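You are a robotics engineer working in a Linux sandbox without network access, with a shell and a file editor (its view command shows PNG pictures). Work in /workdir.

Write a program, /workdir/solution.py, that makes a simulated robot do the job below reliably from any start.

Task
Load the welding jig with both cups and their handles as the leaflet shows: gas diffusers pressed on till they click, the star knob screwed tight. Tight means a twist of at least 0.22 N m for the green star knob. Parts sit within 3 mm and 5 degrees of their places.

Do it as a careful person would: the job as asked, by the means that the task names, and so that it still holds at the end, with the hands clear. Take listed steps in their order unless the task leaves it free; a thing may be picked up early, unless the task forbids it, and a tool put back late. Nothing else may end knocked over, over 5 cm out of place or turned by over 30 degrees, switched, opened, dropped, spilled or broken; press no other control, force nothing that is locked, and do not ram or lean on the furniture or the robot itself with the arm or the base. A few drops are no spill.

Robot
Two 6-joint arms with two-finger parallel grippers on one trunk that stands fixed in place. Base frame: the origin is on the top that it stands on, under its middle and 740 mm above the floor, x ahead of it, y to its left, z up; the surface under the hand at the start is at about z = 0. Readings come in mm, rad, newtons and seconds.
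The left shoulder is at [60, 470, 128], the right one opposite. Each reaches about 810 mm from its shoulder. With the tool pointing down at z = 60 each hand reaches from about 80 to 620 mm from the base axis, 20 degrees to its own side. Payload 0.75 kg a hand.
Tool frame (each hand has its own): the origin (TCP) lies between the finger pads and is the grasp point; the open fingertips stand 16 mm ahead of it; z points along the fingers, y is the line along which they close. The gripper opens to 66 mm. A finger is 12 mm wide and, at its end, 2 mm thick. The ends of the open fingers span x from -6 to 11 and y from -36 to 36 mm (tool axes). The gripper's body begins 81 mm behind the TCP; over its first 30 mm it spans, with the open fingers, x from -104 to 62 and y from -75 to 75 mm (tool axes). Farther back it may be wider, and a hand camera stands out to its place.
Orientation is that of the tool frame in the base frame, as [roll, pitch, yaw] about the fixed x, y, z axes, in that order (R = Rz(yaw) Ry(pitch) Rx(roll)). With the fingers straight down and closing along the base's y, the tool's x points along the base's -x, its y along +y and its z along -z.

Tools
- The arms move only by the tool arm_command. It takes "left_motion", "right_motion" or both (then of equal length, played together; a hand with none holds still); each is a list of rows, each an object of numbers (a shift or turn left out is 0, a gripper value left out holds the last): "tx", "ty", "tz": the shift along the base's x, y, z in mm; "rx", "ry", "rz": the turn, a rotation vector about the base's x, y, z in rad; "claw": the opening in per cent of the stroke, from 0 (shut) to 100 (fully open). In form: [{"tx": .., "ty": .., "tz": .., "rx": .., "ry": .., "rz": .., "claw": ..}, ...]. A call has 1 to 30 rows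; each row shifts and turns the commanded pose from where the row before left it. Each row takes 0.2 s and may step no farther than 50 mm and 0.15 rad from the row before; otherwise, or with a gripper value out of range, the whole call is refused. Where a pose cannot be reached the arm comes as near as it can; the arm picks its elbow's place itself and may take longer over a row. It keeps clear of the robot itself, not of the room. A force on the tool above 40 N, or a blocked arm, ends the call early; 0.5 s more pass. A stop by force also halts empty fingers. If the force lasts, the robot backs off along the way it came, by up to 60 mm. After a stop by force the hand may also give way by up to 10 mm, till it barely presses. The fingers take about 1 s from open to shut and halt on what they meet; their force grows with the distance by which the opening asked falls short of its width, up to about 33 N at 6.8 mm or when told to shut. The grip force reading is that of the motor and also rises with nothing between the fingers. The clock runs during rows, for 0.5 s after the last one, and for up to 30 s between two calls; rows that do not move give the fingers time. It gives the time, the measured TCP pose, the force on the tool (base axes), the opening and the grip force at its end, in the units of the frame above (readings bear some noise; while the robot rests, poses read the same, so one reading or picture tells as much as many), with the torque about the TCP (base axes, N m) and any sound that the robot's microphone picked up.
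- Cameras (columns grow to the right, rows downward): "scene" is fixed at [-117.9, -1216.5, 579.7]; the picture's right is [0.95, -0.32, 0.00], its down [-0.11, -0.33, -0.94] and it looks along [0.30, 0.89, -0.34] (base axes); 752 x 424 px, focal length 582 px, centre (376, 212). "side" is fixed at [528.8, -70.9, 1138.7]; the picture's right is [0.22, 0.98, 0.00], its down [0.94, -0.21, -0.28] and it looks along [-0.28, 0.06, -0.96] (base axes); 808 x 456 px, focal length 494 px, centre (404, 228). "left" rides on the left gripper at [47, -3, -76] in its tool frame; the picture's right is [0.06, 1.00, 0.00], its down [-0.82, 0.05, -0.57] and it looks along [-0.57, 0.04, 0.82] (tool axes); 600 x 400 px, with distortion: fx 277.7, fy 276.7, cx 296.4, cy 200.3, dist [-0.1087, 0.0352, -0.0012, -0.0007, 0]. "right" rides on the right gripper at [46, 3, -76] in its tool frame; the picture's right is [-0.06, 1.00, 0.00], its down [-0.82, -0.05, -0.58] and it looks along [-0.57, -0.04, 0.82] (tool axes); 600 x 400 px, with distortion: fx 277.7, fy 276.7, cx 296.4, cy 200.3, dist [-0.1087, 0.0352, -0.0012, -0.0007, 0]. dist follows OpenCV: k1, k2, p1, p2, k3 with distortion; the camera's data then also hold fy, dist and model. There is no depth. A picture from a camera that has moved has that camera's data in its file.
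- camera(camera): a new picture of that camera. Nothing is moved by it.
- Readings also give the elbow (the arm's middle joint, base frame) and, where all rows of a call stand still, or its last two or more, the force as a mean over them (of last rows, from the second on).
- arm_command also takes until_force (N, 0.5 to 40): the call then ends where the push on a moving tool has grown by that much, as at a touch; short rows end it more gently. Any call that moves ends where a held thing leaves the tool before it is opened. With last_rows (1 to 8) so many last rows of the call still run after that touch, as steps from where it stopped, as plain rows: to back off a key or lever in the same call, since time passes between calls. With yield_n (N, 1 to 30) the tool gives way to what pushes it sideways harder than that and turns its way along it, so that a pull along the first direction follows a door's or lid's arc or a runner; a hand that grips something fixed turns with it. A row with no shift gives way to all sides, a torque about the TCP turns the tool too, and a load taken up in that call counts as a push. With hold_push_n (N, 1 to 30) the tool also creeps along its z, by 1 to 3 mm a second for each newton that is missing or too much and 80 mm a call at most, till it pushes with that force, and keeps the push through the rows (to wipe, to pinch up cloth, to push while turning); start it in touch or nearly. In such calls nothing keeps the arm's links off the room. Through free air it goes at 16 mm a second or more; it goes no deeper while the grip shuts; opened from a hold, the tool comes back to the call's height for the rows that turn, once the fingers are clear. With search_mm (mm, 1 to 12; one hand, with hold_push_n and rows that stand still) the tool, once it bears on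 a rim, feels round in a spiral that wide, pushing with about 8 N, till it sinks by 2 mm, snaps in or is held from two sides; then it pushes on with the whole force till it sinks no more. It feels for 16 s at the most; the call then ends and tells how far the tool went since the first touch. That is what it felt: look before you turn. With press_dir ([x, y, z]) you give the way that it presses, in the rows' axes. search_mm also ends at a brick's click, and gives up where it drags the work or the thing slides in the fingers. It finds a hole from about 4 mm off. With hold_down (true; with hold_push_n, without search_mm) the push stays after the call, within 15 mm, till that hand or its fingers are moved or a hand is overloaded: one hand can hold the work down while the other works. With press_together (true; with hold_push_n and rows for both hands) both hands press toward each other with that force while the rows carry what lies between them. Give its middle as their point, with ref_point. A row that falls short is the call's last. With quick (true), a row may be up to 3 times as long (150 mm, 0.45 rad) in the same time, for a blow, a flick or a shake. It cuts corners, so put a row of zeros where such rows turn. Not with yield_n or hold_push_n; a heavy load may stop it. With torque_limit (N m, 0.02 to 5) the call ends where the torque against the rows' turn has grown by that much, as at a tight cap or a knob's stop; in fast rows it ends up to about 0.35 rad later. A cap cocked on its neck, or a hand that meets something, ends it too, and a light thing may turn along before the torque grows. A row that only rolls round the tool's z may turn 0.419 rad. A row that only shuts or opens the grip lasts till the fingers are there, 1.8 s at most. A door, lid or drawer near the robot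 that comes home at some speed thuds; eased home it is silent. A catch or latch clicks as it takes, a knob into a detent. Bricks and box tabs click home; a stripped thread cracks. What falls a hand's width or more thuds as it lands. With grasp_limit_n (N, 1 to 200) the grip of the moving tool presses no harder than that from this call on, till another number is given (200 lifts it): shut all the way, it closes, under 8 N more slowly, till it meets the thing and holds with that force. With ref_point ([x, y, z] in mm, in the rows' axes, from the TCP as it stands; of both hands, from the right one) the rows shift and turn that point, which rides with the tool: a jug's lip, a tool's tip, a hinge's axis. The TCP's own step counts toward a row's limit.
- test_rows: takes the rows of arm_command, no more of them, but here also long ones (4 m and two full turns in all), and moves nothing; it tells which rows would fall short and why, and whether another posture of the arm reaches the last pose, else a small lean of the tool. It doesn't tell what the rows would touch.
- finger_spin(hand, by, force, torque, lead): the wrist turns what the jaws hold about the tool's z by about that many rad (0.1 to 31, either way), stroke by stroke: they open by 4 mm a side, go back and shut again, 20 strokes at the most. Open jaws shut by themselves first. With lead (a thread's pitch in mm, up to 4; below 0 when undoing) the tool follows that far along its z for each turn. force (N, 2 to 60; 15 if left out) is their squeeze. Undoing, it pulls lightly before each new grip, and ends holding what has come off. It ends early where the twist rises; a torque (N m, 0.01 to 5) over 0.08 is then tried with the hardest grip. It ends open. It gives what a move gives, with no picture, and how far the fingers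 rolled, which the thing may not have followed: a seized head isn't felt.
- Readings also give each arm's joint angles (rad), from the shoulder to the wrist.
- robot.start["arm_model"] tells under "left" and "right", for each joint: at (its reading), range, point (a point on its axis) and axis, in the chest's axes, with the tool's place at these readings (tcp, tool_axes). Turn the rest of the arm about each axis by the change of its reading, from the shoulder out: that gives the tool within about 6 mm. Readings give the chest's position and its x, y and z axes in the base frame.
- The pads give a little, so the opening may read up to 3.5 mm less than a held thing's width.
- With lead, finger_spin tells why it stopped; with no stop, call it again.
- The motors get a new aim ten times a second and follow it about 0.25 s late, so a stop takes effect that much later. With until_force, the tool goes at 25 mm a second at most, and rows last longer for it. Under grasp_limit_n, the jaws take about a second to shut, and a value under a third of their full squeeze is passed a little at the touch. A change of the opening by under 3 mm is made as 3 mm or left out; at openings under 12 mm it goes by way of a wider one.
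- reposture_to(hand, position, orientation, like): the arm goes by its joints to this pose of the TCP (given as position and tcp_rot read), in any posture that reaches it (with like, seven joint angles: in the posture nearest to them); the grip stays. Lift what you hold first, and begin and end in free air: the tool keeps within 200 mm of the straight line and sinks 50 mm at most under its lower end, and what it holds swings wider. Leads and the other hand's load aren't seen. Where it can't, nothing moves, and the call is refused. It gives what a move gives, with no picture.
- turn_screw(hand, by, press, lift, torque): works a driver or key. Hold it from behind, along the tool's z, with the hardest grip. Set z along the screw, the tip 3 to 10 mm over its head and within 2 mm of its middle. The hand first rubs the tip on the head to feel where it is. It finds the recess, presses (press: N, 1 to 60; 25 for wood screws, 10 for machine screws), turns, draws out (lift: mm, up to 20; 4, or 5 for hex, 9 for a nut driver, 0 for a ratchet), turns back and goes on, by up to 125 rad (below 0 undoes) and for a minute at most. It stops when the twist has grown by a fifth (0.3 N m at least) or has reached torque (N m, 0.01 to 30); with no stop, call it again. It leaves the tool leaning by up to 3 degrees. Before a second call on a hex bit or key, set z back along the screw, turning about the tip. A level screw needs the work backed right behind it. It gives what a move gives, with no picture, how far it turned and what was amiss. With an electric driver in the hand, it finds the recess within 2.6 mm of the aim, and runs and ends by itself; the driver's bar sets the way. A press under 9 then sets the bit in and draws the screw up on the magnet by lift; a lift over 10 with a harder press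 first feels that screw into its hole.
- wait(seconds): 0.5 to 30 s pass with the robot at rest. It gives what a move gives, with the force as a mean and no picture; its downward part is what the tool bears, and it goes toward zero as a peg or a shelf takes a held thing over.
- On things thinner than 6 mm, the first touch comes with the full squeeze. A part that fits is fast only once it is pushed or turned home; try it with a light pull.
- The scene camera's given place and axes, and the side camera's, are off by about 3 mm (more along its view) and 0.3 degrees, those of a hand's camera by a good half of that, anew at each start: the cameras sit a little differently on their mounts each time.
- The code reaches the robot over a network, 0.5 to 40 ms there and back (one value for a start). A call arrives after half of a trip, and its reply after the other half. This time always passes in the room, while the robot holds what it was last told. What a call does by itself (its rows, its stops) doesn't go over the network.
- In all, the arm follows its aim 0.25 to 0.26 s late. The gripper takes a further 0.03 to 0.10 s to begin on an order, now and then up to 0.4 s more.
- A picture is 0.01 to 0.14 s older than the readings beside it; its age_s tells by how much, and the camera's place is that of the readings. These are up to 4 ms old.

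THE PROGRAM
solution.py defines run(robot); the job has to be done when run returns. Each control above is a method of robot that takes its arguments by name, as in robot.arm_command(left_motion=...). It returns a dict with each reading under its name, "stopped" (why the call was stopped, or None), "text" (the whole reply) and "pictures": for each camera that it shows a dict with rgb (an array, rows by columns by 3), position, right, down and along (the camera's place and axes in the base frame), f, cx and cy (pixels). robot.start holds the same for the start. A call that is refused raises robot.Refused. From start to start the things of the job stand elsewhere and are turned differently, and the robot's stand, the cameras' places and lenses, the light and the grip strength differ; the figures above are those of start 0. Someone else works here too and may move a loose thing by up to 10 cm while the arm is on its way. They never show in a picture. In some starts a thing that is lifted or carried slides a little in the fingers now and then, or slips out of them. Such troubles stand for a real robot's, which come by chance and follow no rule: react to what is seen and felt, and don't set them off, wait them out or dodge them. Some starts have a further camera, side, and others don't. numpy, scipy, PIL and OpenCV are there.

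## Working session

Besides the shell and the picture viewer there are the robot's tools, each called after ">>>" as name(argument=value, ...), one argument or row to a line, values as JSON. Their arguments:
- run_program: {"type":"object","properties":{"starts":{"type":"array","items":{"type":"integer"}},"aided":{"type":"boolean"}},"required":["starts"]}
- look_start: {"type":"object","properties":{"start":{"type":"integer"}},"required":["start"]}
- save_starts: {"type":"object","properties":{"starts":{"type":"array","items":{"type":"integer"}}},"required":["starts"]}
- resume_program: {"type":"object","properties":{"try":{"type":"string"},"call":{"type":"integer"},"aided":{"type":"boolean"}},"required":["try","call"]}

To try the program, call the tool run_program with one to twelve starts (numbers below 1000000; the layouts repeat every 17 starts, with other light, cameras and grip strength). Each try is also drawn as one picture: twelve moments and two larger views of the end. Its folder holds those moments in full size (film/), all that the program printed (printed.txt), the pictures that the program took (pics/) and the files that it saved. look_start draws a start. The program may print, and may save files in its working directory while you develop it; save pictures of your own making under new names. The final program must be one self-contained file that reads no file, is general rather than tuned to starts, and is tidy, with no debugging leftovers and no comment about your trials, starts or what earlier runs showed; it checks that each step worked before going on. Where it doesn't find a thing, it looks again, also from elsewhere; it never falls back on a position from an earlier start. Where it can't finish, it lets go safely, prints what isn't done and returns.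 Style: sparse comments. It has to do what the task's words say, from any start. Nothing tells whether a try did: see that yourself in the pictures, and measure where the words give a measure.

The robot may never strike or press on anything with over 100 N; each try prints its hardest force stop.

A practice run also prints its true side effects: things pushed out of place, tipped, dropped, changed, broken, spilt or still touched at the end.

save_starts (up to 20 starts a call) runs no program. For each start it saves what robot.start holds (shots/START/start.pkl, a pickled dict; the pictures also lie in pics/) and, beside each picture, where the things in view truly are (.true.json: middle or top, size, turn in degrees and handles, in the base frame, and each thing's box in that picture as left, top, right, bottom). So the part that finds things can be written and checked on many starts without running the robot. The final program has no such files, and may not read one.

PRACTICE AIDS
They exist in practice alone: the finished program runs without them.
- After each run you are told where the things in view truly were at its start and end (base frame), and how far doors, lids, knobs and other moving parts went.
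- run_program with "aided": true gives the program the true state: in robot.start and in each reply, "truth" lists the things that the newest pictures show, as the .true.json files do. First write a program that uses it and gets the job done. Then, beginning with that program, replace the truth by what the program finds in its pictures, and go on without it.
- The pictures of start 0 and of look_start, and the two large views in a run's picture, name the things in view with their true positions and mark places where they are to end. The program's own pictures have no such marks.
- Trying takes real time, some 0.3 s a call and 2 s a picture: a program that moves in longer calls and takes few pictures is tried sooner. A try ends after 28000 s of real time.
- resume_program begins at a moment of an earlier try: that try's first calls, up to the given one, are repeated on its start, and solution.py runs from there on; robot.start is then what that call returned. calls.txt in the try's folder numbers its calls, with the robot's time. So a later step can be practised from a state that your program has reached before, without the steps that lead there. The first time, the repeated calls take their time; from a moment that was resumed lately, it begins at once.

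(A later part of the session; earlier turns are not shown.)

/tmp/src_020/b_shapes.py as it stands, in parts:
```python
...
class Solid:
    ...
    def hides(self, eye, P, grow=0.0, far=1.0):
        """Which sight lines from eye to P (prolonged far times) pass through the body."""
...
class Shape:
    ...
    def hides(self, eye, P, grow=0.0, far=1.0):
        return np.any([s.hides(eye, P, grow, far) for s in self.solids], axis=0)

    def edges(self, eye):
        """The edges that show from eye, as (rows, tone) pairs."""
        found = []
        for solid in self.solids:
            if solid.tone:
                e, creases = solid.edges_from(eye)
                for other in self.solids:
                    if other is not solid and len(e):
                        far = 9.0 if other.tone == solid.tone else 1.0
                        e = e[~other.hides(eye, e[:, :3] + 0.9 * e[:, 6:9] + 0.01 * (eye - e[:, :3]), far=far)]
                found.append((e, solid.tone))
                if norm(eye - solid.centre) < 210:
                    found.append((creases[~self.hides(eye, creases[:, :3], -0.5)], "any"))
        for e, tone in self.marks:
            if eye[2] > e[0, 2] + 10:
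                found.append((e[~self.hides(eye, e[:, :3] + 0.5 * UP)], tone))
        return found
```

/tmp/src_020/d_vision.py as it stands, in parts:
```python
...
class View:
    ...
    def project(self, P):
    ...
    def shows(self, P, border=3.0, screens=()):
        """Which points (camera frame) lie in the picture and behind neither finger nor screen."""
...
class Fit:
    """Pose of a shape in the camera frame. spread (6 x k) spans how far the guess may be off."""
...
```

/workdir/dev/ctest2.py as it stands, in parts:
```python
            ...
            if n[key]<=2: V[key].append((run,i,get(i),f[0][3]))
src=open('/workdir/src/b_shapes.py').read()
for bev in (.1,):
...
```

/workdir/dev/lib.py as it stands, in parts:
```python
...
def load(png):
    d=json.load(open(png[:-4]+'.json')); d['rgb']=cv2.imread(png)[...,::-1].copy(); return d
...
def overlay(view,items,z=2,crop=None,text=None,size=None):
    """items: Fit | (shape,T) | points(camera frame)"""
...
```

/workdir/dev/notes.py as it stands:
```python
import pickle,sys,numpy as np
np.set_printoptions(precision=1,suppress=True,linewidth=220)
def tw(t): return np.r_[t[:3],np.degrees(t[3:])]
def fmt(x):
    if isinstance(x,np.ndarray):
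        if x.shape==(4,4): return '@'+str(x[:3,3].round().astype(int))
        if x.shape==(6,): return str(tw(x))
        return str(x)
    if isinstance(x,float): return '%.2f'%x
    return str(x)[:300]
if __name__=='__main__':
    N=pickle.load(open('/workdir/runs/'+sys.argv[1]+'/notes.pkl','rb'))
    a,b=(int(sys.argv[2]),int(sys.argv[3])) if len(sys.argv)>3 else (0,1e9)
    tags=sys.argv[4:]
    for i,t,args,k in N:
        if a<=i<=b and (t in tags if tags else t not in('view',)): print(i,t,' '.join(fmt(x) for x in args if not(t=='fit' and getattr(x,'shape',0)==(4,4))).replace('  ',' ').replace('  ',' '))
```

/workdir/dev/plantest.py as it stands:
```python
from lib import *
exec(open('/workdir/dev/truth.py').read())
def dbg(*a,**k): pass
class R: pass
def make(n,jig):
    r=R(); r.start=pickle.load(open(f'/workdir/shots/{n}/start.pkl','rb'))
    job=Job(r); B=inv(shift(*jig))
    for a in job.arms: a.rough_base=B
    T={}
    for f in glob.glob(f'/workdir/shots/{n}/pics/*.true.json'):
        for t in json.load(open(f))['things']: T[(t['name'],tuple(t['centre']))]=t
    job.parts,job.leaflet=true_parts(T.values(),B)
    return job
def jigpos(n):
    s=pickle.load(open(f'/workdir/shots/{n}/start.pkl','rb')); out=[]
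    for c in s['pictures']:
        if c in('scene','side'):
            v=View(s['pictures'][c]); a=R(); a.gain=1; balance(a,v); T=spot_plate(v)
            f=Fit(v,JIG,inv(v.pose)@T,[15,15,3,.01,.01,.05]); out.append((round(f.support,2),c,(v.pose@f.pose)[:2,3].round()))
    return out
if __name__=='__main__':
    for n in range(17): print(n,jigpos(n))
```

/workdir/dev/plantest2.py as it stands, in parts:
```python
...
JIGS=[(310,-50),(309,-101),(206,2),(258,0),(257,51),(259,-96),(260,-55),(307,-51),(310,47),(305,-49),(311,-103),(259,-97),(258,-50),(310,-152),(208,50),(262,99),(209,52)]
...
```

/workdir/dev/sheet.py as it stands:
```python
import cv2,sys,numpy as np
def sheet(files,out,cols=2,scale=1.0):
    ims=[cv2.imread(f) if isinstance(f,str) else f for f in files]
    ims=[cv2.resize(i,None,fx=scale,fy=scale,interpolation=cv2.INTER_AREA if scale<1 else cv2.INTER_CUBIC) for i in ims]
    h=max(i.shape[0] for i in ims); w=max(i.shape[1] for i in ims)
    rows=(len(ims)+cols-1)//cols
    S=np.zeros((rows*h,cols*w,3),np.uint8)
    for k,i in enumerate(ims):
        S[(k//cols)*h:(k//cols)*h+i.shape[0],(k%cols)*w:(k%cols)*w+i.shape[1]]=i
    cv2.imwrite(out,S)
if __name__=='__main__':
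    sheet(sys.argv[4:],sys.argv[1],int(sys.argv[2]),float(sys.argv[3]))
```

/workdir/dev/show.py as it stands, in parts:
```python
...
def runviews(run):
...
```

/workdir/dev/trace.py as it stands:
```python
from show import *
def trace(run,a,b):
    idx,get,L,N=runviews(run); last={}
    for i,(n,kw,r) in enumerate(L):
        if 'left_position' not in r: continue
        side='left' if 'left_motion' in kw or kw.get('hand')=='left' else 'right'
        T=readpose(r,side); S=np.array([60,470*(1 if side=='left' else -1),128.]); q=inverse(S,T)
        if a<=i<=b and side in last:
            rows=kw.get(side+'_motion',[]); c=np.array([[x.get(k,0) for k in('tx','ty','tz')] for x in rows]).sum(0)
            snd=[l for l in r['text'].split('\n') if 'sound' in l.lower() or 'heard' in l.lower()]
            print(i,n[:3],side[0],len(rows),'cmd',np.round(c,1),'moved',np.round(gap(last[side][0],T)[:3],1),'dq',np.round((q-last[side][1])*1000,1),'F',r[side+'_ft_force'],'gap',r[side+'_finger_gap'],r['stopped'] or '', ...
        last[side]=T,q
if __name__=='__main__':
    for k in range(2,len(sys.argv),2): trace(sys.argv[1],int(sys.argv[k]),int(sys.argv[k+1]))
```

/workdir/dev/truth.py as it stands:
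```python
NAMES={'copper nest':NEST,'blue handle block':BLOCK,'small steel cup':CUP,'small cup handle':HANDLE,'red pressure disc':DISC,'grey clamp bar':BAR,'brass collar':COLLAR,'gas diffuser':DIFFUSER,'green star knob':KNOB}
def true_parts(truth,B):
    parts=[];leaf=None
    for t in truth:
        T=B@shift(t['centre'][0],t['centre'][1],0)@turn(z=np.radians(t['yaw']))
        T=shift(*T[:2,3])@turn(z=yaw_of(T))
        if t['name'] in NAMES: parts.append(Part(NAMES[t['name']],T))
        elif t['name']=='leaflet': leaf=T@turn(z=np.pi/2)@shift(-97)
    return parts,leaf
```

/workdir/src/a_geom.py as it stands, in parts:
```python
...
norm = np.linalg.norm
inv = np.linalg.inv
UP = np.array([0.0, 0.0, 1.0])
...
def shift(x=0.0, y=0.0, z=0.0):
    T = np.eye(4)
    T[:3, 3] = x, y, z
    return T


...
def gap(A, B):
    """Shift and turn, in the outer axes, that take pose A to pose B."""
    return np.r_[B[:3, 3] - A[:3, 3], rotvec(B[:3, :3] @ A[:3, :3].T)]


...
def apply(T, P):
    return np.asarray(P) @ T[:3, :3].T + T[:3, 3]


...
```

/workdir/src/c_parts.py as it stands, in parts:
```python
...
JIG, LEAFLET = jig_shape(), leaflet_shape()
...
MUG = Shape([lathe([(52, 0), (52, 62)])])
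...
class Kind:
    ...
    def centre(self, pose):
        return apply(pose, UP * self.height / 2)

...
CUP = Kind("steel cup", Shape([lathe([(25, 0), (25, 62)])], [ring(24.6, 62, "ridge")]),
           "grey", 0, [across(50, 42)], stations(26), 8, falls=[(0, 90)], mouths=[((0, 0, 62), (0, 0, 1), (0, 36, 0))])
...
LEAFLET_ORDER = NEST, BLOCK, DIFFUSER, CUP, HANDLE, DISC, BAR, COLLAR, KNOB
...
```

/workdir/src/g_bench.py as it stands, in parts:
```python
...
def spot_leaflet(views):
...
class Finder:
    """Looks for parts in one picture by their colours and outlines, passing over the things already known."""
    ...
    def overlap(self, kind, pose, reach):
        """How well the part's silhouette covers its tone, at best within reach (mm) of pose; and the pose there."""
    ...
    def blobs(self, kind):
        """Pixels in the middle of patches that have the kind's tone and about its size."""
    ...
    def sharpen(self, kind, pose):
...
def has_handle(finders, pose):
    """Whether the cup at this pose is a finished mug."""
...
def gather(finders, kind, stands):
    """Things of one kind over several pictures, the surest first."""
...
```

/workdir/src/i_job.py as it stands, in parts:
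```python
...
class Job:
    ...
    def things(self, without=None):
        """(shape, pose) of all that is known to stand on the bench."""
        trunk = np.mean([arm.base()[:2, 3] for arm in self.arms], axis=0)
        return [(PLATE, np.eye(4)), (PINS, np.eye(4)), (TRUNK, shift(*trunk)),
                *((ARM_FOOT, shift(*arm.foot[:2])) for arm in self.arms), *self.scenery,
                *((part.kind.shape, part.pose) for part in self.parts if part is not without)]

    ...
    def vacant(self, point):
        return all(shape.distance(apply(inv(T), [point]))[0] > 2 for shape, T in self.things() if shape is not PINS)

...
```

>>> run_program(
  starts=[3,23],
  aided=true,
)

```text
start 3: the program ran to its end; ended at 631 s after 844 calls; force stops 0; side effects: none; picture: runs/022_start3/film.png
truly, at the start (base frame, mm): copper nest middle [487.0, 350.0, 9.0], turned 32.0 degrees; blue handle block middle [385.0, 162.0, 23.0], turned -170.0 degrees; small steel cup middle [407.0, 504.0, 31.0], turned 118.0 degrees; small cup handle middle [300.0, 195.0, 6.0], turned 91.0 degrees; red pressure disc middle [210.0, 246.0, 16.0], turned 68.0 degrees; copper nest middle [377.0, 42.0, 9.0], turned 74.0 degrees; blue handle block middle [321.0, -193.0, 23.0], turned 142.0 degrees; small steel cup middle [266.0, -272.0, 31.0], turned 168.0 degrees; small cup handle middle [364.0, -318.0, 6.0], turned -80.0 degrees; red pressure disc middle [257.0, -400.0, 16.0], turned -100.0 degrees; grey clamp bar middle [113.0, 223.0, 6.0], turned 63.0 degrees; brass collar middle [369.0, 365.0, 6.0], turned -97.0 degrees; gas diffuser middle [451.0, 95.0, 27.0], turned 95.0 degrees; gas diffuser middle [424.0, -223.0, 27.0], turned -46.0 degrees;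 green star knob middle [495.0, -336.0, 12.0], turned 46.0 degrees; leaflet middle [619.0, -19.0, 133.0], turned -81.0 degrees
truly, at the end (base frame, mm): copper nest middle [260.0, 60.0, 25.0], turned 92.0 degrees; blue handle block middle [260.0, 105.0, 39.0], turned 90.0 degrees; small steel cup middle [407.0, 504.0, 31.0], turned 118.0 degrees; small cup handle middle [300.0, 195.0, 6.0], turned 91.0 degrees; red pressure disc middle [210.0, 246.0, 16.0], turned 68.0 degrees; copper nest middle [260.0, -60.0, 25.0], turned 119.0 degrees; blue handle block middle [293.0, -255.0, 13.0], turned 143.0 degrees; small steel cup middle [449.0, -471.0, 31.0], turned 126.0 degrees; small cup handle middle [57.0, -188.0, 6.0], turned 0.0 degrees; red pressure disc middle [257.0, -400.0, 16.0], turned -100.0 degrees; grey clamp bar middle [113.0, 223.0, 6.0], turned 63.0 degrees; brass collar middle [369.0, 365.0, 6.0], turned -97.0 degrees; gas diffuser middle [451.0, 95.0, 27.0], turned 95.0 degrees; gas diffuser middle [386.0, -289.0, 27.0], turned -47.0 degrees; green star knob middle [495.0, -336.0, 12.0], turned 46.0 degrees; espresso mug middle [615.0, 573.0, 31.0], turned 110.0 degrees
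dev drop blue handle block
the steel cup does not lie where it did
the blue handle block does not lie where it did
the gas diffuser has slid in the fingers
Stopped: the blue handle block would not be seated
Not done: blue handle block not seated, gas diffuser not seated, gas diffuser not seated, steel cup not seated, steel cup not seated, cup handle not seated, cup handle not seated, red pressure disc not seated, red pressure disc not seated, grey clamp bar not seated, brass collar not seated, green star knob not seated, star knob not tight

start 23: the program ran to its end; ended at 1083 s after 913 calls; force stops 1, the hardest at 40 N; side effects: none; picture: runs/022_start23/film.png
truly, at the start (base frame, mm): copper nest middle [323.0, 148.0, 9.0], turned -46.0 degrees; blue handle block middle [183.0, 223.0, 23.0], turned 53.0 degrees; small steel cup middle [225.0, 444.0, 31.0], turned 36.0 degrees; small cup handle middle [447.0, 254.0, 6.0], turned 109.0 degrees; red pressure disc middle [463.0, 332.0, 16.0], turned 72.0 degrees; copper nest middle [440.0, -180.0, 9.0], turned -76.0 degrees; blue handle block middle [310.0, -533.0, 23.0], turned -35.0 degrees; small steel cup middle [126.0, -317.0, 31.0], turned 62.0 degrees; small cup handle middle [387.0, -308.0, 6.0], turned -122.0 degrees; red pressure disc middle [146.0, -209.0, 16.0], turned 94.0 degrees; grey clamp bar middle [390.0, -35.0, 6.0], turned 48.0 degrees; brass collar middle [311.0, 293.0, 6.0], turned -64.0 degrees; gas diffuser middle [421.0, 125.0, 27.0], turned -107.0 degrees; gas diffuser middle [439.0, -307.0, 27.0], turned -46.0 degrees; green star knob middle [307.0, -360.0, 12.0], turned -147.0 degrees; leaflet middle [620.0, -37.0, 133.0], turned -93.0 degrees
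truly, at the end (base frame, mm): copper nest middle [260.0, -110.0, 25.0], turned -31.0 degrees; blue handle block middle [260.0, 55.0, 39.0], turned 90.0 degrees; small steel cup middle [189.0, 470.0, 31.0], turned 19.0 degrees; small cup handle middle [225.0, 225.0, 6.0], turned 123.0 degrees; red pressure disc middle [419.0, 374.0, 16.0], turned 69.0 degrees; copper nest middle [260.0, 10.0, 25.0], turned 14.0 degrees; blue handle block middle [260.0, -155.0, 39.0], turned -90.0 degrees; small steel cup middle [260.0, -111.0, 57.0], turned 93.0 degrees; small cup handle middle [388.0, -301.0, 6.0], turned -121.0 degrees; red pressure disc middle [146.0, -209.0, 16.0], turned 94.0 degrees; grey clamp bar middle [390.0, -35.0, 6.0], turned 48.0 degrees; brass collar middle [311.0, 293.0, 6.0], turned -64.0 degrees; gas diffuser middle [303.0, 50.0, 48.0], turned -46.0 degrees; gas diffuser middle [303.0, -150.0, 48.0], turned -117.0 degrees; green star knob middle [464.0, -396.0, 12.0], turned -175.0 degrees; espresso mug middle [615.0, 523.0, 31.0], turned 110.0 degrees
the right arm stopped: stopped in row 7 (right hand): the force on the tool passed its limit at 40 N (the readings are from after the stop); the commanded pose is now the measured one
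dev drop blue handle block
the left arm stopped: stopped in row 5 (left hand): the held thing left the tool; the commanded pose is now the measured one
dev drop gas diffuser
dev drop steel cup
the steel cup is not between the fingers
the left arm stopped: stopped in row 3 (left hand): the held thing left the tool; the commanded pose is now the measured one
Stopped: the steel cup would not be seated
Not done: steel cup not seated, cup handle not seated, cup handle not seated, red pressure disc not seated, red pressure disc not seated, grey clamp bar not seated, brass collar not seated, green star knob not seated, star knob not tight
```

```bash
cd /workdir/dev && export OMP_NUM_THREADS=1; python3 notes.py 022_start3 90 2000 seen trouble move likeliest | sed 's/np.float64//g' | cut -c1-330; python3 notes.py 022_start23 56 2000 seen trouble move likeliest | sed 's/np.float64//g'| cut -c1-330
```

```text
103 move blue handle block right 0.66 True @[ 8 0 24] @[ 61 -193 0] @[ 0 -105 16]
115 trouble DROP blue handle block
115 trouble dev drop blue handle block
120 seen blue handle block 0.87 @[ 35 -250 45] 3.14
129 likeliest blue handle block 4 [(0.84, 0.41, (1.0), (0.0), (0.0), (0.8), (-0.6)), (0.68, 0.32, (0.0), (1.0), (-0.0), (0.8), (-0.6)), (0.43, 0.18, (1.0), (-0.0), (0.0), (0.5), (-0.9)
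129 move blue handle block left 0.75 True @[ 8 0 24] @[125 162 0] @[ 0 105 16]
155 move steel cup right 0.00 False @[-3 0 50] @[ 8 -271 0] @[ 189 -470 0]
158 trouble the steel cup does not lie where it did
163 seen steel cup 0.48 @[ -7 -289 0] 0.00
165 seen steel cup 0.61 @[ -8 -289 0] 0.00
191 move blue handle block right 9.46 False @[12 0 20] @[ 26 -238 15] @[ 109 -430 0]
194 trouble the blue handle block does not lie where it did
199 seen blue handle block 0.87 @[ 46 -236 13] 1.57
205 likeliest blue handle block 3 [(1.82, 0.88, (-0.0), (-1.0), (0.0), (-0.6), (-0.8)), (1.81, 0.88, (-0.0), (-1.0), (0.0), (-0.6), (-0.8)), (1.81, 0.87, (-0.0), (-1.0), (-0.0), (-0.6), np.float
245 move steel cup right 0.01 False @[-3 0 50] @[ -8 -289 0] @[ 189 -470 0]
300 move cup handle right 0.05 False @[12 3 20] @[ 104 -319 0] @[-202 -190 0]
349 move gas diffuser right 0.01 False @[-3 0 20] @[ 163 -223 0] @[ 125 -290 0]
395 move gas diffuser right 0.00 False @[-3 0 20] @[ 125 -290 0] @[ 125 -290 0]
439 move gas diffuser right 0.00 False @[-3 0 20] @[ 125 -290 0] @[ 125 -290 0]
482 move gas diffuser right 0.00 False @[-3 0 20] @[ 125 -290 0] @[ 125 -290 0]
526 move gas diffuser right 0.00 False @[-3 0 20] @[ 125 -290 0] @[ 125 -290 0]
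570 move gas diffuser right 0.00 False @[-3 0 20] @[ 125 -290 0] @[ 125 -290 0]
613 move gas diffuser right 0.00 False @[-3 0 20] @[ 125 -290 0] @[ 125 -290 0]
657 move gas diffuser right 0.00 False @[-3 0 20] @[ 125 -290 0] @[ 125 -290 0]
664 trouble the gas diffuser has slid in the fingers
702 move gas diffuser right 0.00 False @[-3 0 20] @[ 126 -289 0] @[ 125 -290 0]
746 move gas diffuser right 0.00 False @[-3 0 20] @[ 125 -290 0] @[ 125 -290 0]
790 move gas diffuser right 0.00 False @[-3 0 20] @[ 125 -290 0] @[ 125 -290 0]
833 move gas diffuser right 0.00 False @[-3 0 20] @[ 125 -290 0] @[ 125 -290 0]
85 seen steel cup 0.97 @[-34 494 0]
85 move copper nest right 0.91 True @[-5 0 19] @[ 180 -129 0] @[ 0 60 16]
107 move copper nest right 2.62 True @[ 1 0 20] @[ 63 198 0] @[ 0 -60 16]
117 trouble the right arm stopped: stopped in row 7 (right hand): the force on the tool passed its limit at 40 N (the readings are from after the stop); the commanded pose is now the measured one
122 move copper nest right 2.54 True @[ 1 0 20] @[ 63 198 0] @[ 0 -60 16]
148 move blue handle block right 0.44 True @[ 8 0 24] @[ 50 -483 0] @[ 0 -105 16]
160 trouble DROP blue handle block
160 trouble dev drop blue handle block
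165 seen blue handle block 0.88 @[ 24 -445 15] 1.57
175 likeliest blue handle block 4 [(3.68, 0.94, (1.0), (0.0), (-0.0), (-0.4), (0.9)), (3.62, 0.93, (1.0), (0.0), (-0.0), (-0.4), (0.9)), (3.25, 0.93, (1.0), (-0.0), (0.0), (0.4), (-0.9
178 move blue handle block left 0.73 True @[ 8 0 24] @[-77 272 0] @[ 0 105 16]
188 trouble the left arm stopped: stopped in row 5 (left hand): the held thing left the tool; the commanded pose is now the measured one
195 seen blue handle block 0.75 @[-45 284 15] 1.57
204 likeliest blue handle block 4 [(3.63, 0.93, (-1.0), (-0.0), (-0.0), (0.4), (0.9)), (3.63, 0.93, (-1.0), (-0.0), (0.0), (0.4), (0.9)), (3.26, 0.89, (1.0), (0.0), (-0.0), (0.4), (0.9
289 move blue handle block right 6.94 False @[12 0 20] @[ 44 -486 15] @[ 74 -425 0]
306 move blue handle block right 0.41 True @[ 8 0 24] @[ 74 -425 0] @[ 0 -105 16]
362 move blue handle block left 8.14 False @[-2 0 26] @[-44 283 15] @[ 28 245 0]
378 move blue handle block left 0.51 True @[ 8 0 24] @[ 28 245 0] @[ 0 105 16]
397 move gas diffuser right 1.66 True @[-5 0 19] @[ 179 -257 0] @[ 43 -100 21]
407 trouble DROP gas diffuser
407 trouble dev drop gas diffuser
414 seen gas diffuser 0.64 @[ 56 -275 9] 1.57
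423 likeliest gas diffuser 4 [(2.32, 0.87, (-1.0), (0.0), (-0.0), (0.6), (-0.8)), (2.25, 0.88, (-1.0), (0.0), (0.0), (0.6), (-0.8)), (1.35, 0.55, (-1.0), (0.0), (0.0), (-0.5), (0.
423 move gas diffuser left 1.74 True @[-5 0 19] @[160 175 0] @[ 43 100 21]
453 move green star knob right 1.77 False @[-3 0 32] @[ 48 -309 0] @[ 203 -347 0]
485 move gas diffuser right 9.40 False @[ 7 0 23] @[ 55 -275 9] @[-153 -62 0]
503 move gas diffuser right 1.63 True @[-5 0 19] @[-153 -62 0] @[ 43 -100 21]
550 move steel cup left 0.08 True @[-3 0 50] @[-34 494 0] @[ 0 60 26]
565 trouble DROP steel cup
565 trouble dev drop steel cup
570 seen steel cup 0.64 @[356 371 0] 0.00
581 move steel cup right 0.09 True @[-3 0 50] @[-134 -267 0] @[ 0 -60 26]
601 move steel cup left 0.90 True @[-2 0 50] @[356 371 0] @[ 0 60 26]
612 trouble the steel cup is not between the fingers
617 seen steel cup 0.55 @[356 395 0] 0.00
619 seen steel cup 0.55 @[356 395 0] 0.00
619 seen steel cup 0.3343852 @[-68 395 25] 1.57
621 seen steel cup 0.55 @[356 395 0] 0.00
625 likeliest steel cup 2 [(0.93, 0.52, (-1.0), (0.0), (0.0), (0.1), (1.0)), (0.89, 0.51, (-1.0), (0.0), (0.0), (-0.1), (1.0)), (0.89, 0.51, (-1.0), (0.0), (0.0), (0.1), (-1.0)
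631 move red pressure disc left 0.01 False @[-3 0 35] @[202 384 0] @[192 513 0]
652 move cup handle left 0.11 False @[-2 0 19] @[187 303 0] @[-36 276 0]
673 move red pressure disc left 0.00 False @[-3 0 35] @[192 513 0] @[158 423 0]
693 move red pressure disc left 0.00 False @[-3 0 35] @[158 423 0] @[158 423 0]
703 trouble the left arm stopped: stopped in row 3 (left hand): the held thing left the tool; the commanded pose is now the measured one
708 seen red pressure disc 0.94 @[160 426 0] 0.00
714 move red pressure disc left 0.00 False @[-3 0 35] @[160 426 0] @[158 423 0]
732 move red pressure disc left 0.00 False @[-3 0 35] @[158 423 0] @[158 423 0]
750 move red pressure disc left 0.00 False @[-3 0 35] @[158 423 0] @[158 423 0]
769 move red pressure disc left 0.00 False @[-3 0 35] @[158 423 0] @[158 423 0]
787 move red pressure disc left 0.00 False @[-3 0 35] @[158 423 0] @[158 423 0]
805 move red pressure disc left 0.00 False @[-3 0 35] @[158 423 0] @[158 423 0]
823 move red pressure disc left 0.00 False @[-3 0 35] @[158 423 0] @[158 423 0]
841 move red pressure disc left 0.00 False @[-3 0 35] @[158 423 0] @[158 423 0]
859 move red pressure disc left 0.00 False @[-3 0 35] @[158 423 0] @[158 423 0]
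880 move red pressure disc left 0.00 False @[-3 0 35] @[158 423 0] @[158 423 0]
898 move red pressure disc left 0.00 False @[-3 0 35] @[158 423 0] @[158 423 0]
```

```bash
cd /workdir/dev && export OMP_NUM_THREADS=1 && python3 notes.py 022_start23 0 86 seen | grep -i cup; python3 notes.py 022_start23 107 125 | cut -c1-200; python3 trace.py 022_start23 107 122 | cut -c1-250; python3 show.py fs 022_start23 107-135 022_start3 115-129
```

```text
55 seen steel cup 0.85 @[356 559 0]
55 seen steel cup 0.69 @[396 461 0]
55 seen steel cup 0.51 @[-134 -267 0]
55 seen steel cup 0.39 @[-38 498 0]
55 seen cup handle 1.46 @[187 303 0]
55 seen cup handle 1.22 @[ 126 -258 0]
55 seen cup handle 0.52 @[428 354 0]
85 seen steel cup 0.97 @[-34 494 0]
107 move copper nest right 2.62 True @[ 1 0 20] @[ 63 198 0] @[ 0 -60 16]
109 jig right 0.00 0.00 [-0. -0. 0. 0. -0. 0.]
109 fit copper nest 0.96 464.73 [-0.5 -0.7 -0.1 0.1 -0. 0. ] 47.24
109 fit copper nest 0.96 464.79 [ 0.2 -0.1 -0.1 0.1 -0. 0. ] 47.30
109 hover copper nest 0.96 0.9314714 0.00 [-0.5 -0.7 -0.1 0.1 -0. 0. ]
111 jig right 0.00 0.00 [ 0. -0. 0. 0. 0. 0.]
111 fit copper nest 0.96 574.72 [ 0.2 -0. -0.1 0.1 -0. -0. ] 56.29
111 fit copper nest 0.96 574.72 [ 0.2 -0. -0.1 0.1 -0. -0. ] 56.29
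111 hover copper nest 0.96 0.9323447 0.00 [ 0.2 -0. -0.1 0.1 -0. -0. ]
112 nudge [-1. 0. -2.5 -0.2 -0.2 0.1]
113 nudge [-0.8 -0. 0.9 -0.1 0.1 0.1]
114 grip copper nest 57.70 [-0.5 -0.2 1.1 -0.1 0.1 0.3]
116 jig right 0.00 0.00 [-0. 0. 0. -0. 0. -0.]
116 fit copper nest 0.98 696.21 [-0. -0.1 -0.4 0.2 0. -0. ] 62.42
116 inhand copper nest 0.98 [ 0.3 -0. 0.3 -0. -0.2 0.1] 57.70
117 trouble the right arm stopped: stopped in row 7 (right hand): the force on the tool passed its limit at 40 N (the readings are from after the stop); the commanded pose is now the measured one
122 move copper nest right 2.54 True @[ 1 0 20] @[ 63 198 0] @[ 0 -60 16]
124 jig right 0.00 0.00 [ 0. 0. 0. -0. 0. -0.]
124 fit copper nest 0.93 449.53 [-2. 3.9 0.1 0. 0. 0. ] 44.54
124 fit copper nest 0.94 449.16 [ 0. -1. -0. 0. 0. 0.] 45.43
124 hover copper nest 0.94 0.9278102 0.00 [-2. 4. -0. 0. 0. 0.]
108 arm r 14 cmd [ 63.5  93.1 -21.9] moved [ 62.3  92.9 -26.8] dq [-130.2    8.1  141.6  281.5 -741.1  867.8] F [0.2, 1.0, -0.1] gap 66.1 
110 arm r 6 cmd [  4.5  18.8 -32.7] moved [  5.3  16.6 -32.5] dq [  3.9 109.8 -95.2  -0.8 -12.9   0.9] F [-2.0, -4.3, -1.3] gap 66.1 
112 arm r 6 cmd [  4.1  16.  -25.3] moved [  4.1  16.1 -25.7] dq [   4.3  106.8 -116.4    1.     4.5   12.2] F [3.7, 7.1, 0.1] gap 66.1 
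113 arm r 4 cmd [-0.3  0.1 -2. ] moved [-0.2  0.1 -3.3] dq [ 2.1  3.9  3.1 -7.  -6.9  3. ] F [3.8, 6.0, -0.4] gap 66.1 
114 arm r 1 cmd [0. 0. 0.] moved [-0.3  0.2 -0.2] dq [ 1.1  0.3  0.1 -2.5 -0.8  5.2] F [2.3, 3.7, 0.3] gap 57.7 
115 arm r 6 cmd [ 0.2 -0.4 24.4] moved [-0.4 -1.4 16.7] dq [  0.6 -15.6 -29.8  -7.7  55.6   7.7] F [5.6, 10.8, -3.3] gap 57.7 
117 arm r 19 cmd [ -65.3 -257.     6.9] moved [ 2.5 -8.4 69.4] dq [  -8.7   -5.5 -235.2  -12.2  286.6   24.5] F [-1.8, -4.1, -3.8] gap 57.7 stopped in row 7 (right hand): the force on the tool passed its limit at 40 N (the readings are from after the
118 arm r 25 cmd [ -1.4  12.4 -86.9] moved [ -4.9  13.9 -85.9] dq [  15.1   32.6  242.9   16.6 -335.4  -29.2] F [1.8, 1.8, -2.7] gap 57.7 
119 arm r 1 cmd [0. 0. 0.] moved [ 0.6  0.5 -0.3] dq [-0.  -0.9  4.5 -1.5 -9.4 -0.7] F [4.7, 9.8, -0.5] gap 66.1 
120 arm r 8 cmd [-11.2 -29.1  55.1] moved [-10.6 -28.1  59.7] dq [  -4.1 -217.6  216.3    6.2  -13.9  -15. ] F [1.4, 3.3, -0.2] gap 66.1 
121 rep r 0 cmd 0.0 moved [-0.2 -1.9 -3.1] dq [-0.5  4.2 -1.9 -2.8 11.6  0.2] F [-1.9, -2.1, 0.9] gap 66.1 
```

View /workdir/pics/s.png

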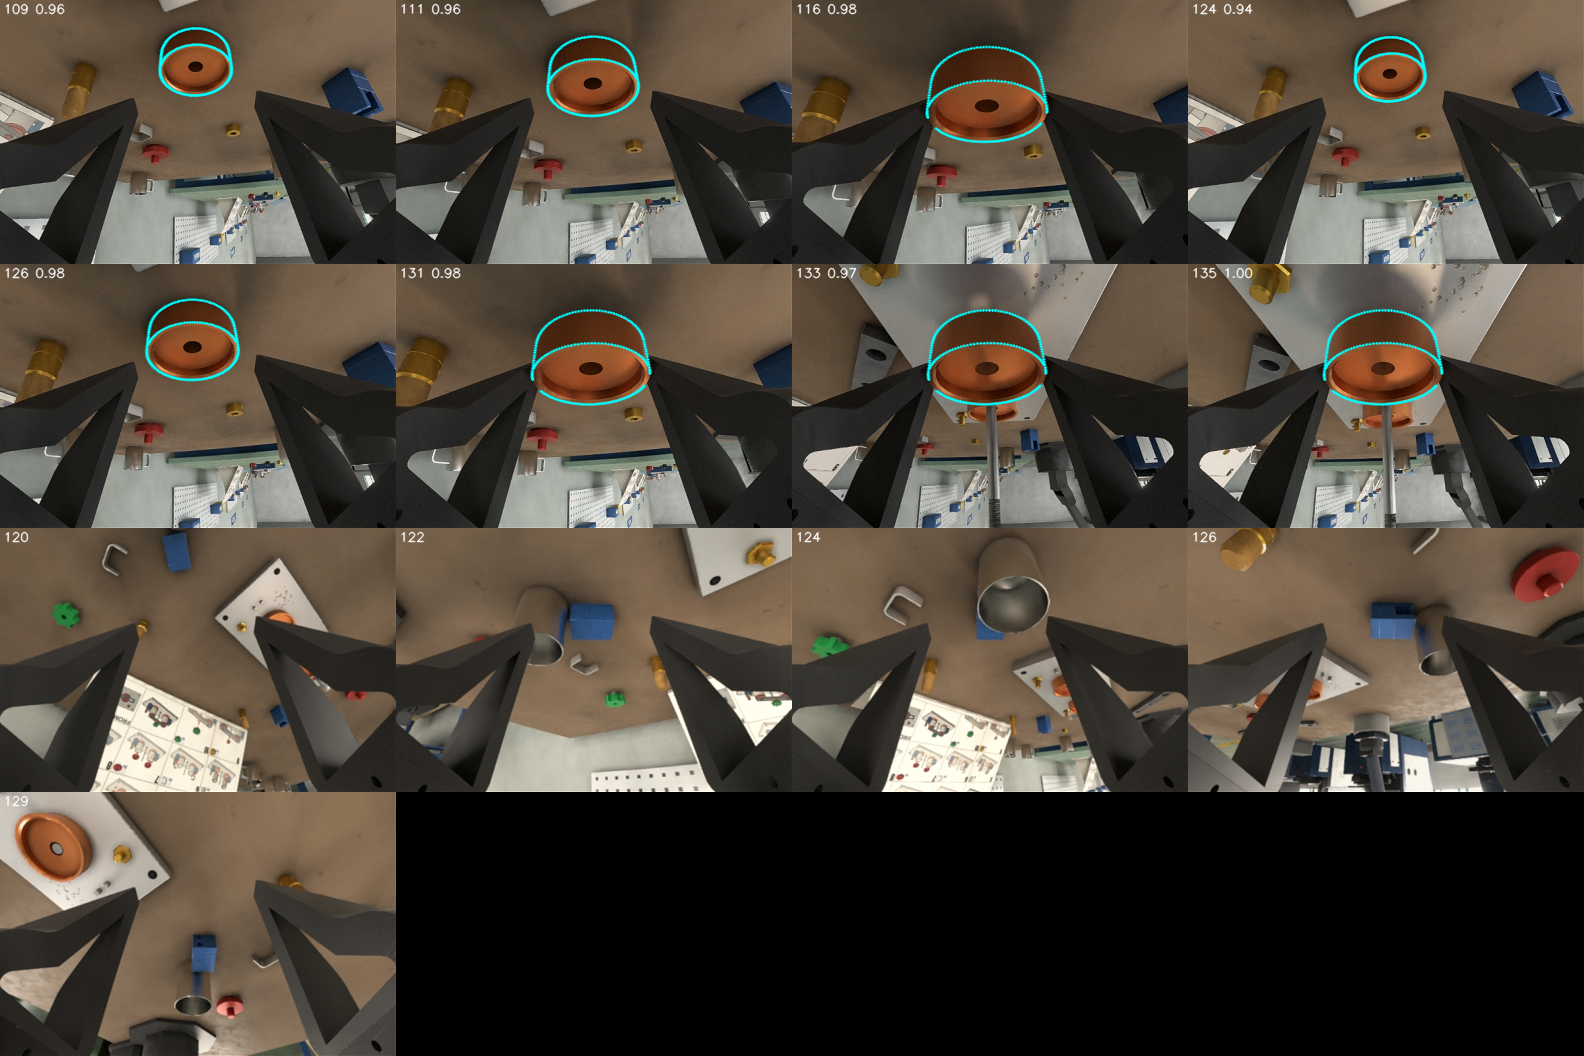

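```bash
cd /workdir/dev && export OMP_NUM_THREADS=1 && python3 - <<'EOF'
import pickle,glob,numpy as np
rows=[]
for r in glob.glob('/workdir/runs/0[12]*/log.pkl'):
    L=pickle.load(open(r,'rb'))
    for n,kw,d in L[1:]:
        if n=='arm_command':
            for s in('left','right'):
                if s+'_motion' in kw and d[s+'_position'][2]>0:
                    rows.append((d[s+'_joint angles'][3],np.linalg.norm(d[s+'_ft_force']),d[s+'_position'][2]))
                    if d['stopped'] and 'force' in d['stopped']: print(r,d[s+'_joint angles'],d[s+'_position'])
R=np.array(rows)
for a in np.arange(.4,3,.2):
    m=(R[:,0]>a)&(R[:,0]<=a+.2)
    if m.any(): print('%.1f'%a,m.sum(),np.percentile(R[m,1],[50,95,100]).round(1))
EOF
cat > surveytest.py <<'EOF'
from show import *
import plantest
from plantest import make
from plantest2 import JIGS
import lib
def dbg(*a,**k): pass
lib.dbg=dbg
for run in sys.argv[1:]:
    idx,get,L,N=runviews(run); n=int(run.split('start')[1])%17; job=make(n,JIGS[n]); truth=job.parts; job.parts=[]
    views=[get(i) for i,t,a,_ in N if t=='survey'][:14]
    job.scenery.append((LEAFLET,spot_leaflet(views)))
    finders=[Finder(v,job.things()) for v in views]; out=[]
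    for kind in LEAFLET_ORDER:
        o=kind.name.split()[-1][:4]+':'
        for p in gather(finders,kind,kind.stands):
            ok=any(t.kind is kind and norm(gap(t.pose,p.pose)[:2])<20 for t in truth)
            if kind is CUP and has_handle(finders,p.pose): o+=' M%.2f'%p.quality+'!'*ok; job.scenery.append((MUG,p.pose))
            elif not job.vacant(kind.centre(p.pose)): o+=' V!'*ok
            else:
                o+=(' %.2f' if ok else ' (%.2f)')%p.quality
                if ok: job.parts.append(p)
        out.append(o)
    print(run,' '.join(out))
EOF
(python3 surveytest.py 021_start35 021_start36 021_start39 021_start40 022_start23 > /tmp/b1.txt 2>&1 &); time python3 surveytest.py 020_start34 020_start37 020_start38 022_start3 017_start2; sleep 10; cat /tmp/b1.txt
```

```text
/workdir/runs/022_start23/log.pkl [1.134, 0.934, 0.0, 0.55, 0.073, 1.223, -0.279] [326.9, 133.6, 103.5]
/workdir/runs/018_start35/log.pkl [0.679, 0.351, 0.0, 1.672, 0.068, 1.264, 0.852] [363.3, -208.3, 61.0]
/workdir/runs/018_start35/log.pkl [0.681, 0.351, 0.0, 1.649, 0.068, 1.304, 0.867] [362.4, -208.2, 68.0]
/workdir/runs/018_start35/log.pkl [0.686, 0.34, 0.0, 1.614, 0.075, 1.374, 0.829] [358.6, -206.9, 83.2]
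0.4 12 [ 7.2 15.2 16.6]
0.6 156 [ 6.4 13.3 15.7]
0.8 469 [ 4.6 10.1 15.3]
1.0 1008 [ 4.2  9.7 29.3]
1.2 643 [ 3.1  7.7 18.4]
1.4 1039 [ 2.8  7.4 29. ]
1.6 779 [ 2.8  6.4 22.7]
1.8 1138 [ 2.1  4.6 21.9]
2.0 542 [ 2.   4.3 11.1]
2.2 319 [1.9 3.9 9.7]
2.4 196 [ 1.7  3.8 10.7]
2.6 46 [2.1 4.4 5.9]
020_start34 nest: 1.66 1.15 bloc: 1.75 1.19 diff: 1.09 0.94 (0.33) cup: 0.90 M0.76 M0.73 M0.72 0.59 hand: 1.24 1.05 (0.43) (0.41) (0.41) (0.33) (0.31) (0.30) disc: 1.96 1.34 bar: 1.26 (0.48) (0.30) coll: 1.71 knob: 1.93
020_start37 nest: 1.60 1.24 bloc: 1.71 1.60 diff: 1.51 1.50 (0.37) cup: 0.88 M0.84 0.71 M0.58 M0.48 hand: 1.01 0.72 (0.31) disc: 1.38 1.29 bar: 1.26 (0.31) coll: 1.19 (0.43) (0.37) knob: 1.82
020_start38 nest: 1.33 0.86 bloc: 1.58 1.33 diff: 1.25 1.25 cup: 0.95 0.93 M0.56 M0.43 hand: 1.47 0.97 disc: 2.12 2.12 bar: 1.67 (0.35) (0.34) coll: 2.04 knob: 1.19
022_start3 nest: 1.54 1.34 bloc: 1.85 1.47 diff: 1.52 1.50 cup: 1.01 M0.85 0.82 M0.61 M0.60 hand: 1.05 0.77 (0.34) (0.32) (0.31) disc: 1.42 1.32 bar: 1.30 (0.49) (0.31) coll: 1.53 (0.54) knob: 1.97Traceback (most recent call last):
  File "/workdir/dev/surveytest.py", line 11, in <module>
    job.scenery.append((LEAFLET,spot_leaflet(views)))
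                                ~~~~~~~~~~~~^^^^^^^
  File "/workdir/src/g_bench.py", line 53, in spot_leaflet
    return best_rectangle(paper / count, xs, ys, pattern, range(-30, 31))
  File "/workdir/src/g_bench.py", line 28, in best_rectangle
    score = cv2.filter2D(np.float32(light), -1, np.float32(weights), borderType=cv2.BORDER_CONSTANT)
cv2.error: OpenCV(4.12.0) :-1: error: (-5:Bad argument) in function 'filter2D'
> Overload resolution failed:
>  - src is not a numpy array, neither a scalar
>  - Expected Ptr<cv::UMat> for argument 'src'


real	1m24.444s
user	1m23.581s
sys	0m0.273s
```

```bash
cd /workdir/dev && export OMP_NUM_THREADS=1 && sleep 5; cat /tmp/b1.txt; cat > cuptest.py <<'EOF'
from show import *
from plantest import make
from plantest2 import JIGS
import lib
lib.dbg=lambda *a,**k:None
ims=[]
for run in sys.argv[1:]:
    idx,get,L,N=runviews(run); n=int(run.split('start')[1])%17; job=make(n,JIGS[n]); truth=[p.pose for p in job.parts if p.kind is CUP]; job.parts=[]
    truth+= [shift(356,371)] if n==6 else []
    for pose in truth:
      for v in [get(i) for i,t,a,_ in N if t=='survey'][:14]:
        P=apply(inv(v.pose)@pose,[[0,0,62]])
        if v.shows(P)[0] and norm(P)<600:
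            f=Finder(v,job.things()); o,p=f.overlap(CUP,pose,10); s=f.sharpen(CUP,p)
            fit=Fit(v,CUP.shape,inv(v.pose)@s.pose,[.1]*3+[1e-4]*3)
            uv=v.project(P)[0]; b=[u for u in f.blobs(CUP) if norm(u-uv)<30]
            ims.append(overlay(v,[fit],crop=(*(uv-50),*(uv+50)),size=260,text='%d o%.2f s%.2f blob%d'%(norm(P),o,fit.support,len(b))))
sheet(ims,'/workdir/pics/s.png',6)
EOF
python3 cuptest.py 022_start23 020_start34
```

```text
021_start35 nest: 1.55 1.39 bloc: 1.82 1.31 diff: 1.57 1.04 cup: 1.26 M0.84 M0.61 M0.55 0.53 hand: 1.25 0.99 (0.48) (0.34) disc: 2.22 1.32 bar: 1.21 (0.42) (0.30) coll: 1.50 knob: 1.21
021_start36 nest: 1.35 0.81 bloc: 1.25 0.31 diff: 1.66 1.38 cup: M0.68 0.64 M0.61 0.54 M0.40 hand: 1.26 0.87 disc: 1.31 1.31 bar: 1.22 (0.53) (0.32) coll: 2.01 knob: 1.99
021_start39 nest: 1.64 0.95 bloc: 1.88 1.67 diff: 1.57 1.53 (0.35) cup: 0.90 M0.90 0.82 M0.59 M0.57 hand: 1.24 1.02 (0.37) (0.34) (0.32) disc: 1.85 1.28 bar: 1.48 (0.42) (0.30) coll: 1.35 knob: 1.98
021_start40 nest: 1.86 1.62 bloc: 1.07 0.99 diff: 1.71 1.66 (0.35) cup: M0.73 0.63 M0.58 0.44 hand: 1.38 1.19 (0.43) (0.35) (0.31) disc: 1.82 1.32 bar: 1.55 (0.54) (0.41) coll: 1.35 knob: 1.46
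022_start23 nest: 2.03 1.60 bloc: 1.22 1.02 diff: 1.80 1.76 (0.32) cup: M0.85 M0.69 0.51 0.39 hand: 1.46 1.25 (0.52) disc: 1.81 1.35 bar: 1.56 (0.51) (0.42) coll: 1.37 knob: 1.47
```

View /workdir/pics/s.png

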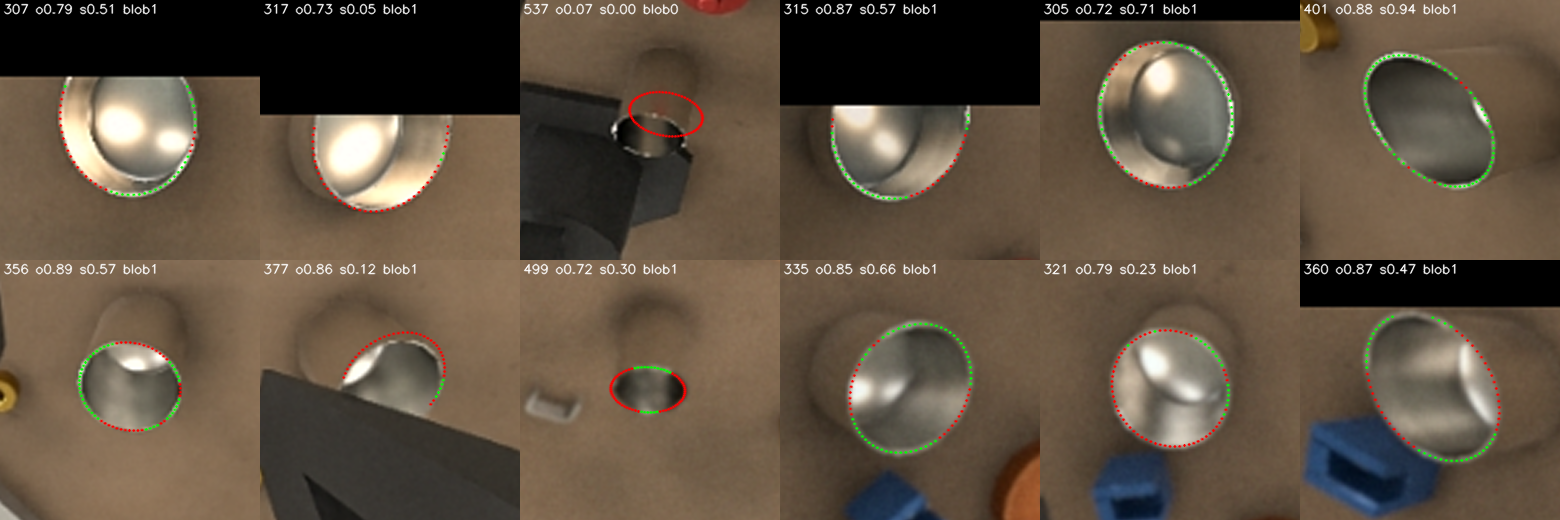

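```bash
cd /workdir/dev && export OMP_NUM_THREADS=1 && python3 - <<'EOF'
def sub(p,a,b):
    p='/workdir/src/'+p; s=open(p).read(); assert s.count(a)==1,(p,a,s.count(a)); open(p,'w').write(s.replace(a,b))
sub('b_shapes.py','''                found.append((e[~self.hides(eye, e[:, :3] + 0.5 * UP)], tone))
''','''                blurred = tone == "ridge" and norm(eye - e[:, :3].mean(0)) > 230
                found.append((e[~self.hides(eye, e[:, :3] + 0.5 * UP)], "grey" if blurred else tone))
''')
EOF
cat > /workdir/dev/ed.py <<'EOF'
def sub(p,a,b):
    p='/workdir/src/'+p; s=open(p).read(); assert s.count(a)==1,(p,a,s.count(a)); open(p,'w').write(s.replace(a,b))
def span(p,a,b,new):
    p='/workdir/src/'+p; s=open(p).read(); assert s.count(a)==1,(p,a,s.count(a)); i=s.index(a); j=s.index(b,i+1) if b else len(s); open(p,'w').write(s[:i]+new+s[j:])
EOF
sed -i 's/for kind in LEAFLET_ORDER:/for kind in (LEAFLET_ORDER if not os.environ.get("K") else [eval(os.environ["K"])]):/' surveytest.py
export K=CUP; (python3 surveytest.py 021_start35 021_start36 021_start39 021_start40 022_start23 > /tmp/b1.txt 2>&1 &); time python3 surveytest.py 020_start34 020_start37 020_start38 022_start3; sleep 10; cat /tmp/b1.txt
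```

```text
020_start34 cup: 1.15 1.12 M0.92 M0.86 M0.73
020_start37 cup: 1.22 M1.17 1.15 M0.92 M0.77
020_start38 cup: 1.25 1.25 M0.90 M0.71 M0.39 (0.32)
022_start3 cup: 1.25 1.22 M1.15 M0.89 M0.74
021_start35 cup: 1.79 M1.10 0.94 M0.86 M0.70 (0.35)
021_start36 cup: 1.11 M0.97 M0.95 0.90 M0.81 M0.49 M0.37
021_start39 cup: 1.31 1.08 M1.06 M0.94 M0.74 M0.34
021_start40 cup: 1.07 0.99 M0.98 M0.79 M0.38
022_start23 cup: M1.04 0.97 0.92 M0.81 M0.40 M0.35
real	0m8.969s
user	0m8.704s
sys	0m0.147s
```

```bash
cd /workdir/dev && export OMP_NUM_THREADS=1 && sed -i "s/o+=' M%.2f'%p.quality+'!'\*ok;/o+=' M%.2f'%p.quality+'!'*ok+'(%d,%d)'%tuple(p.pose[:2,3]+JIGS[n]);/" surveytest.py; K=CUP python3 surveytest.py 020_start38 021_start36 021_start39 021_start40 022_start23; python3 show.py fs 022_start23 565-570 617-626 414-423
```

```text
020_start38 cup: 1.25 1.25 M0.90(617,422) M0.71(657,509) M0.39(696,290) (0.32)
021_start36 cup: 1.11 M0.97(564,561) M0.95(566,373) 0.90 M0.81(606,461) M0.49(667,-263) M0.37(687,-568)
021_start39 cup: 1.31 1.08 M1.06(619,273) M0.94(619,463) M0.74(657,364) M0.34(696,250)
021_start40 cup: 1.07 0.99 M0.98(617,505) M0.79(654,404) M0.38(610,288)
022_start23 cup: M1.04(615,503) 0.97 0.92 M0.81(656,404) M0.40(609,289) M0.35(620,321)
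```

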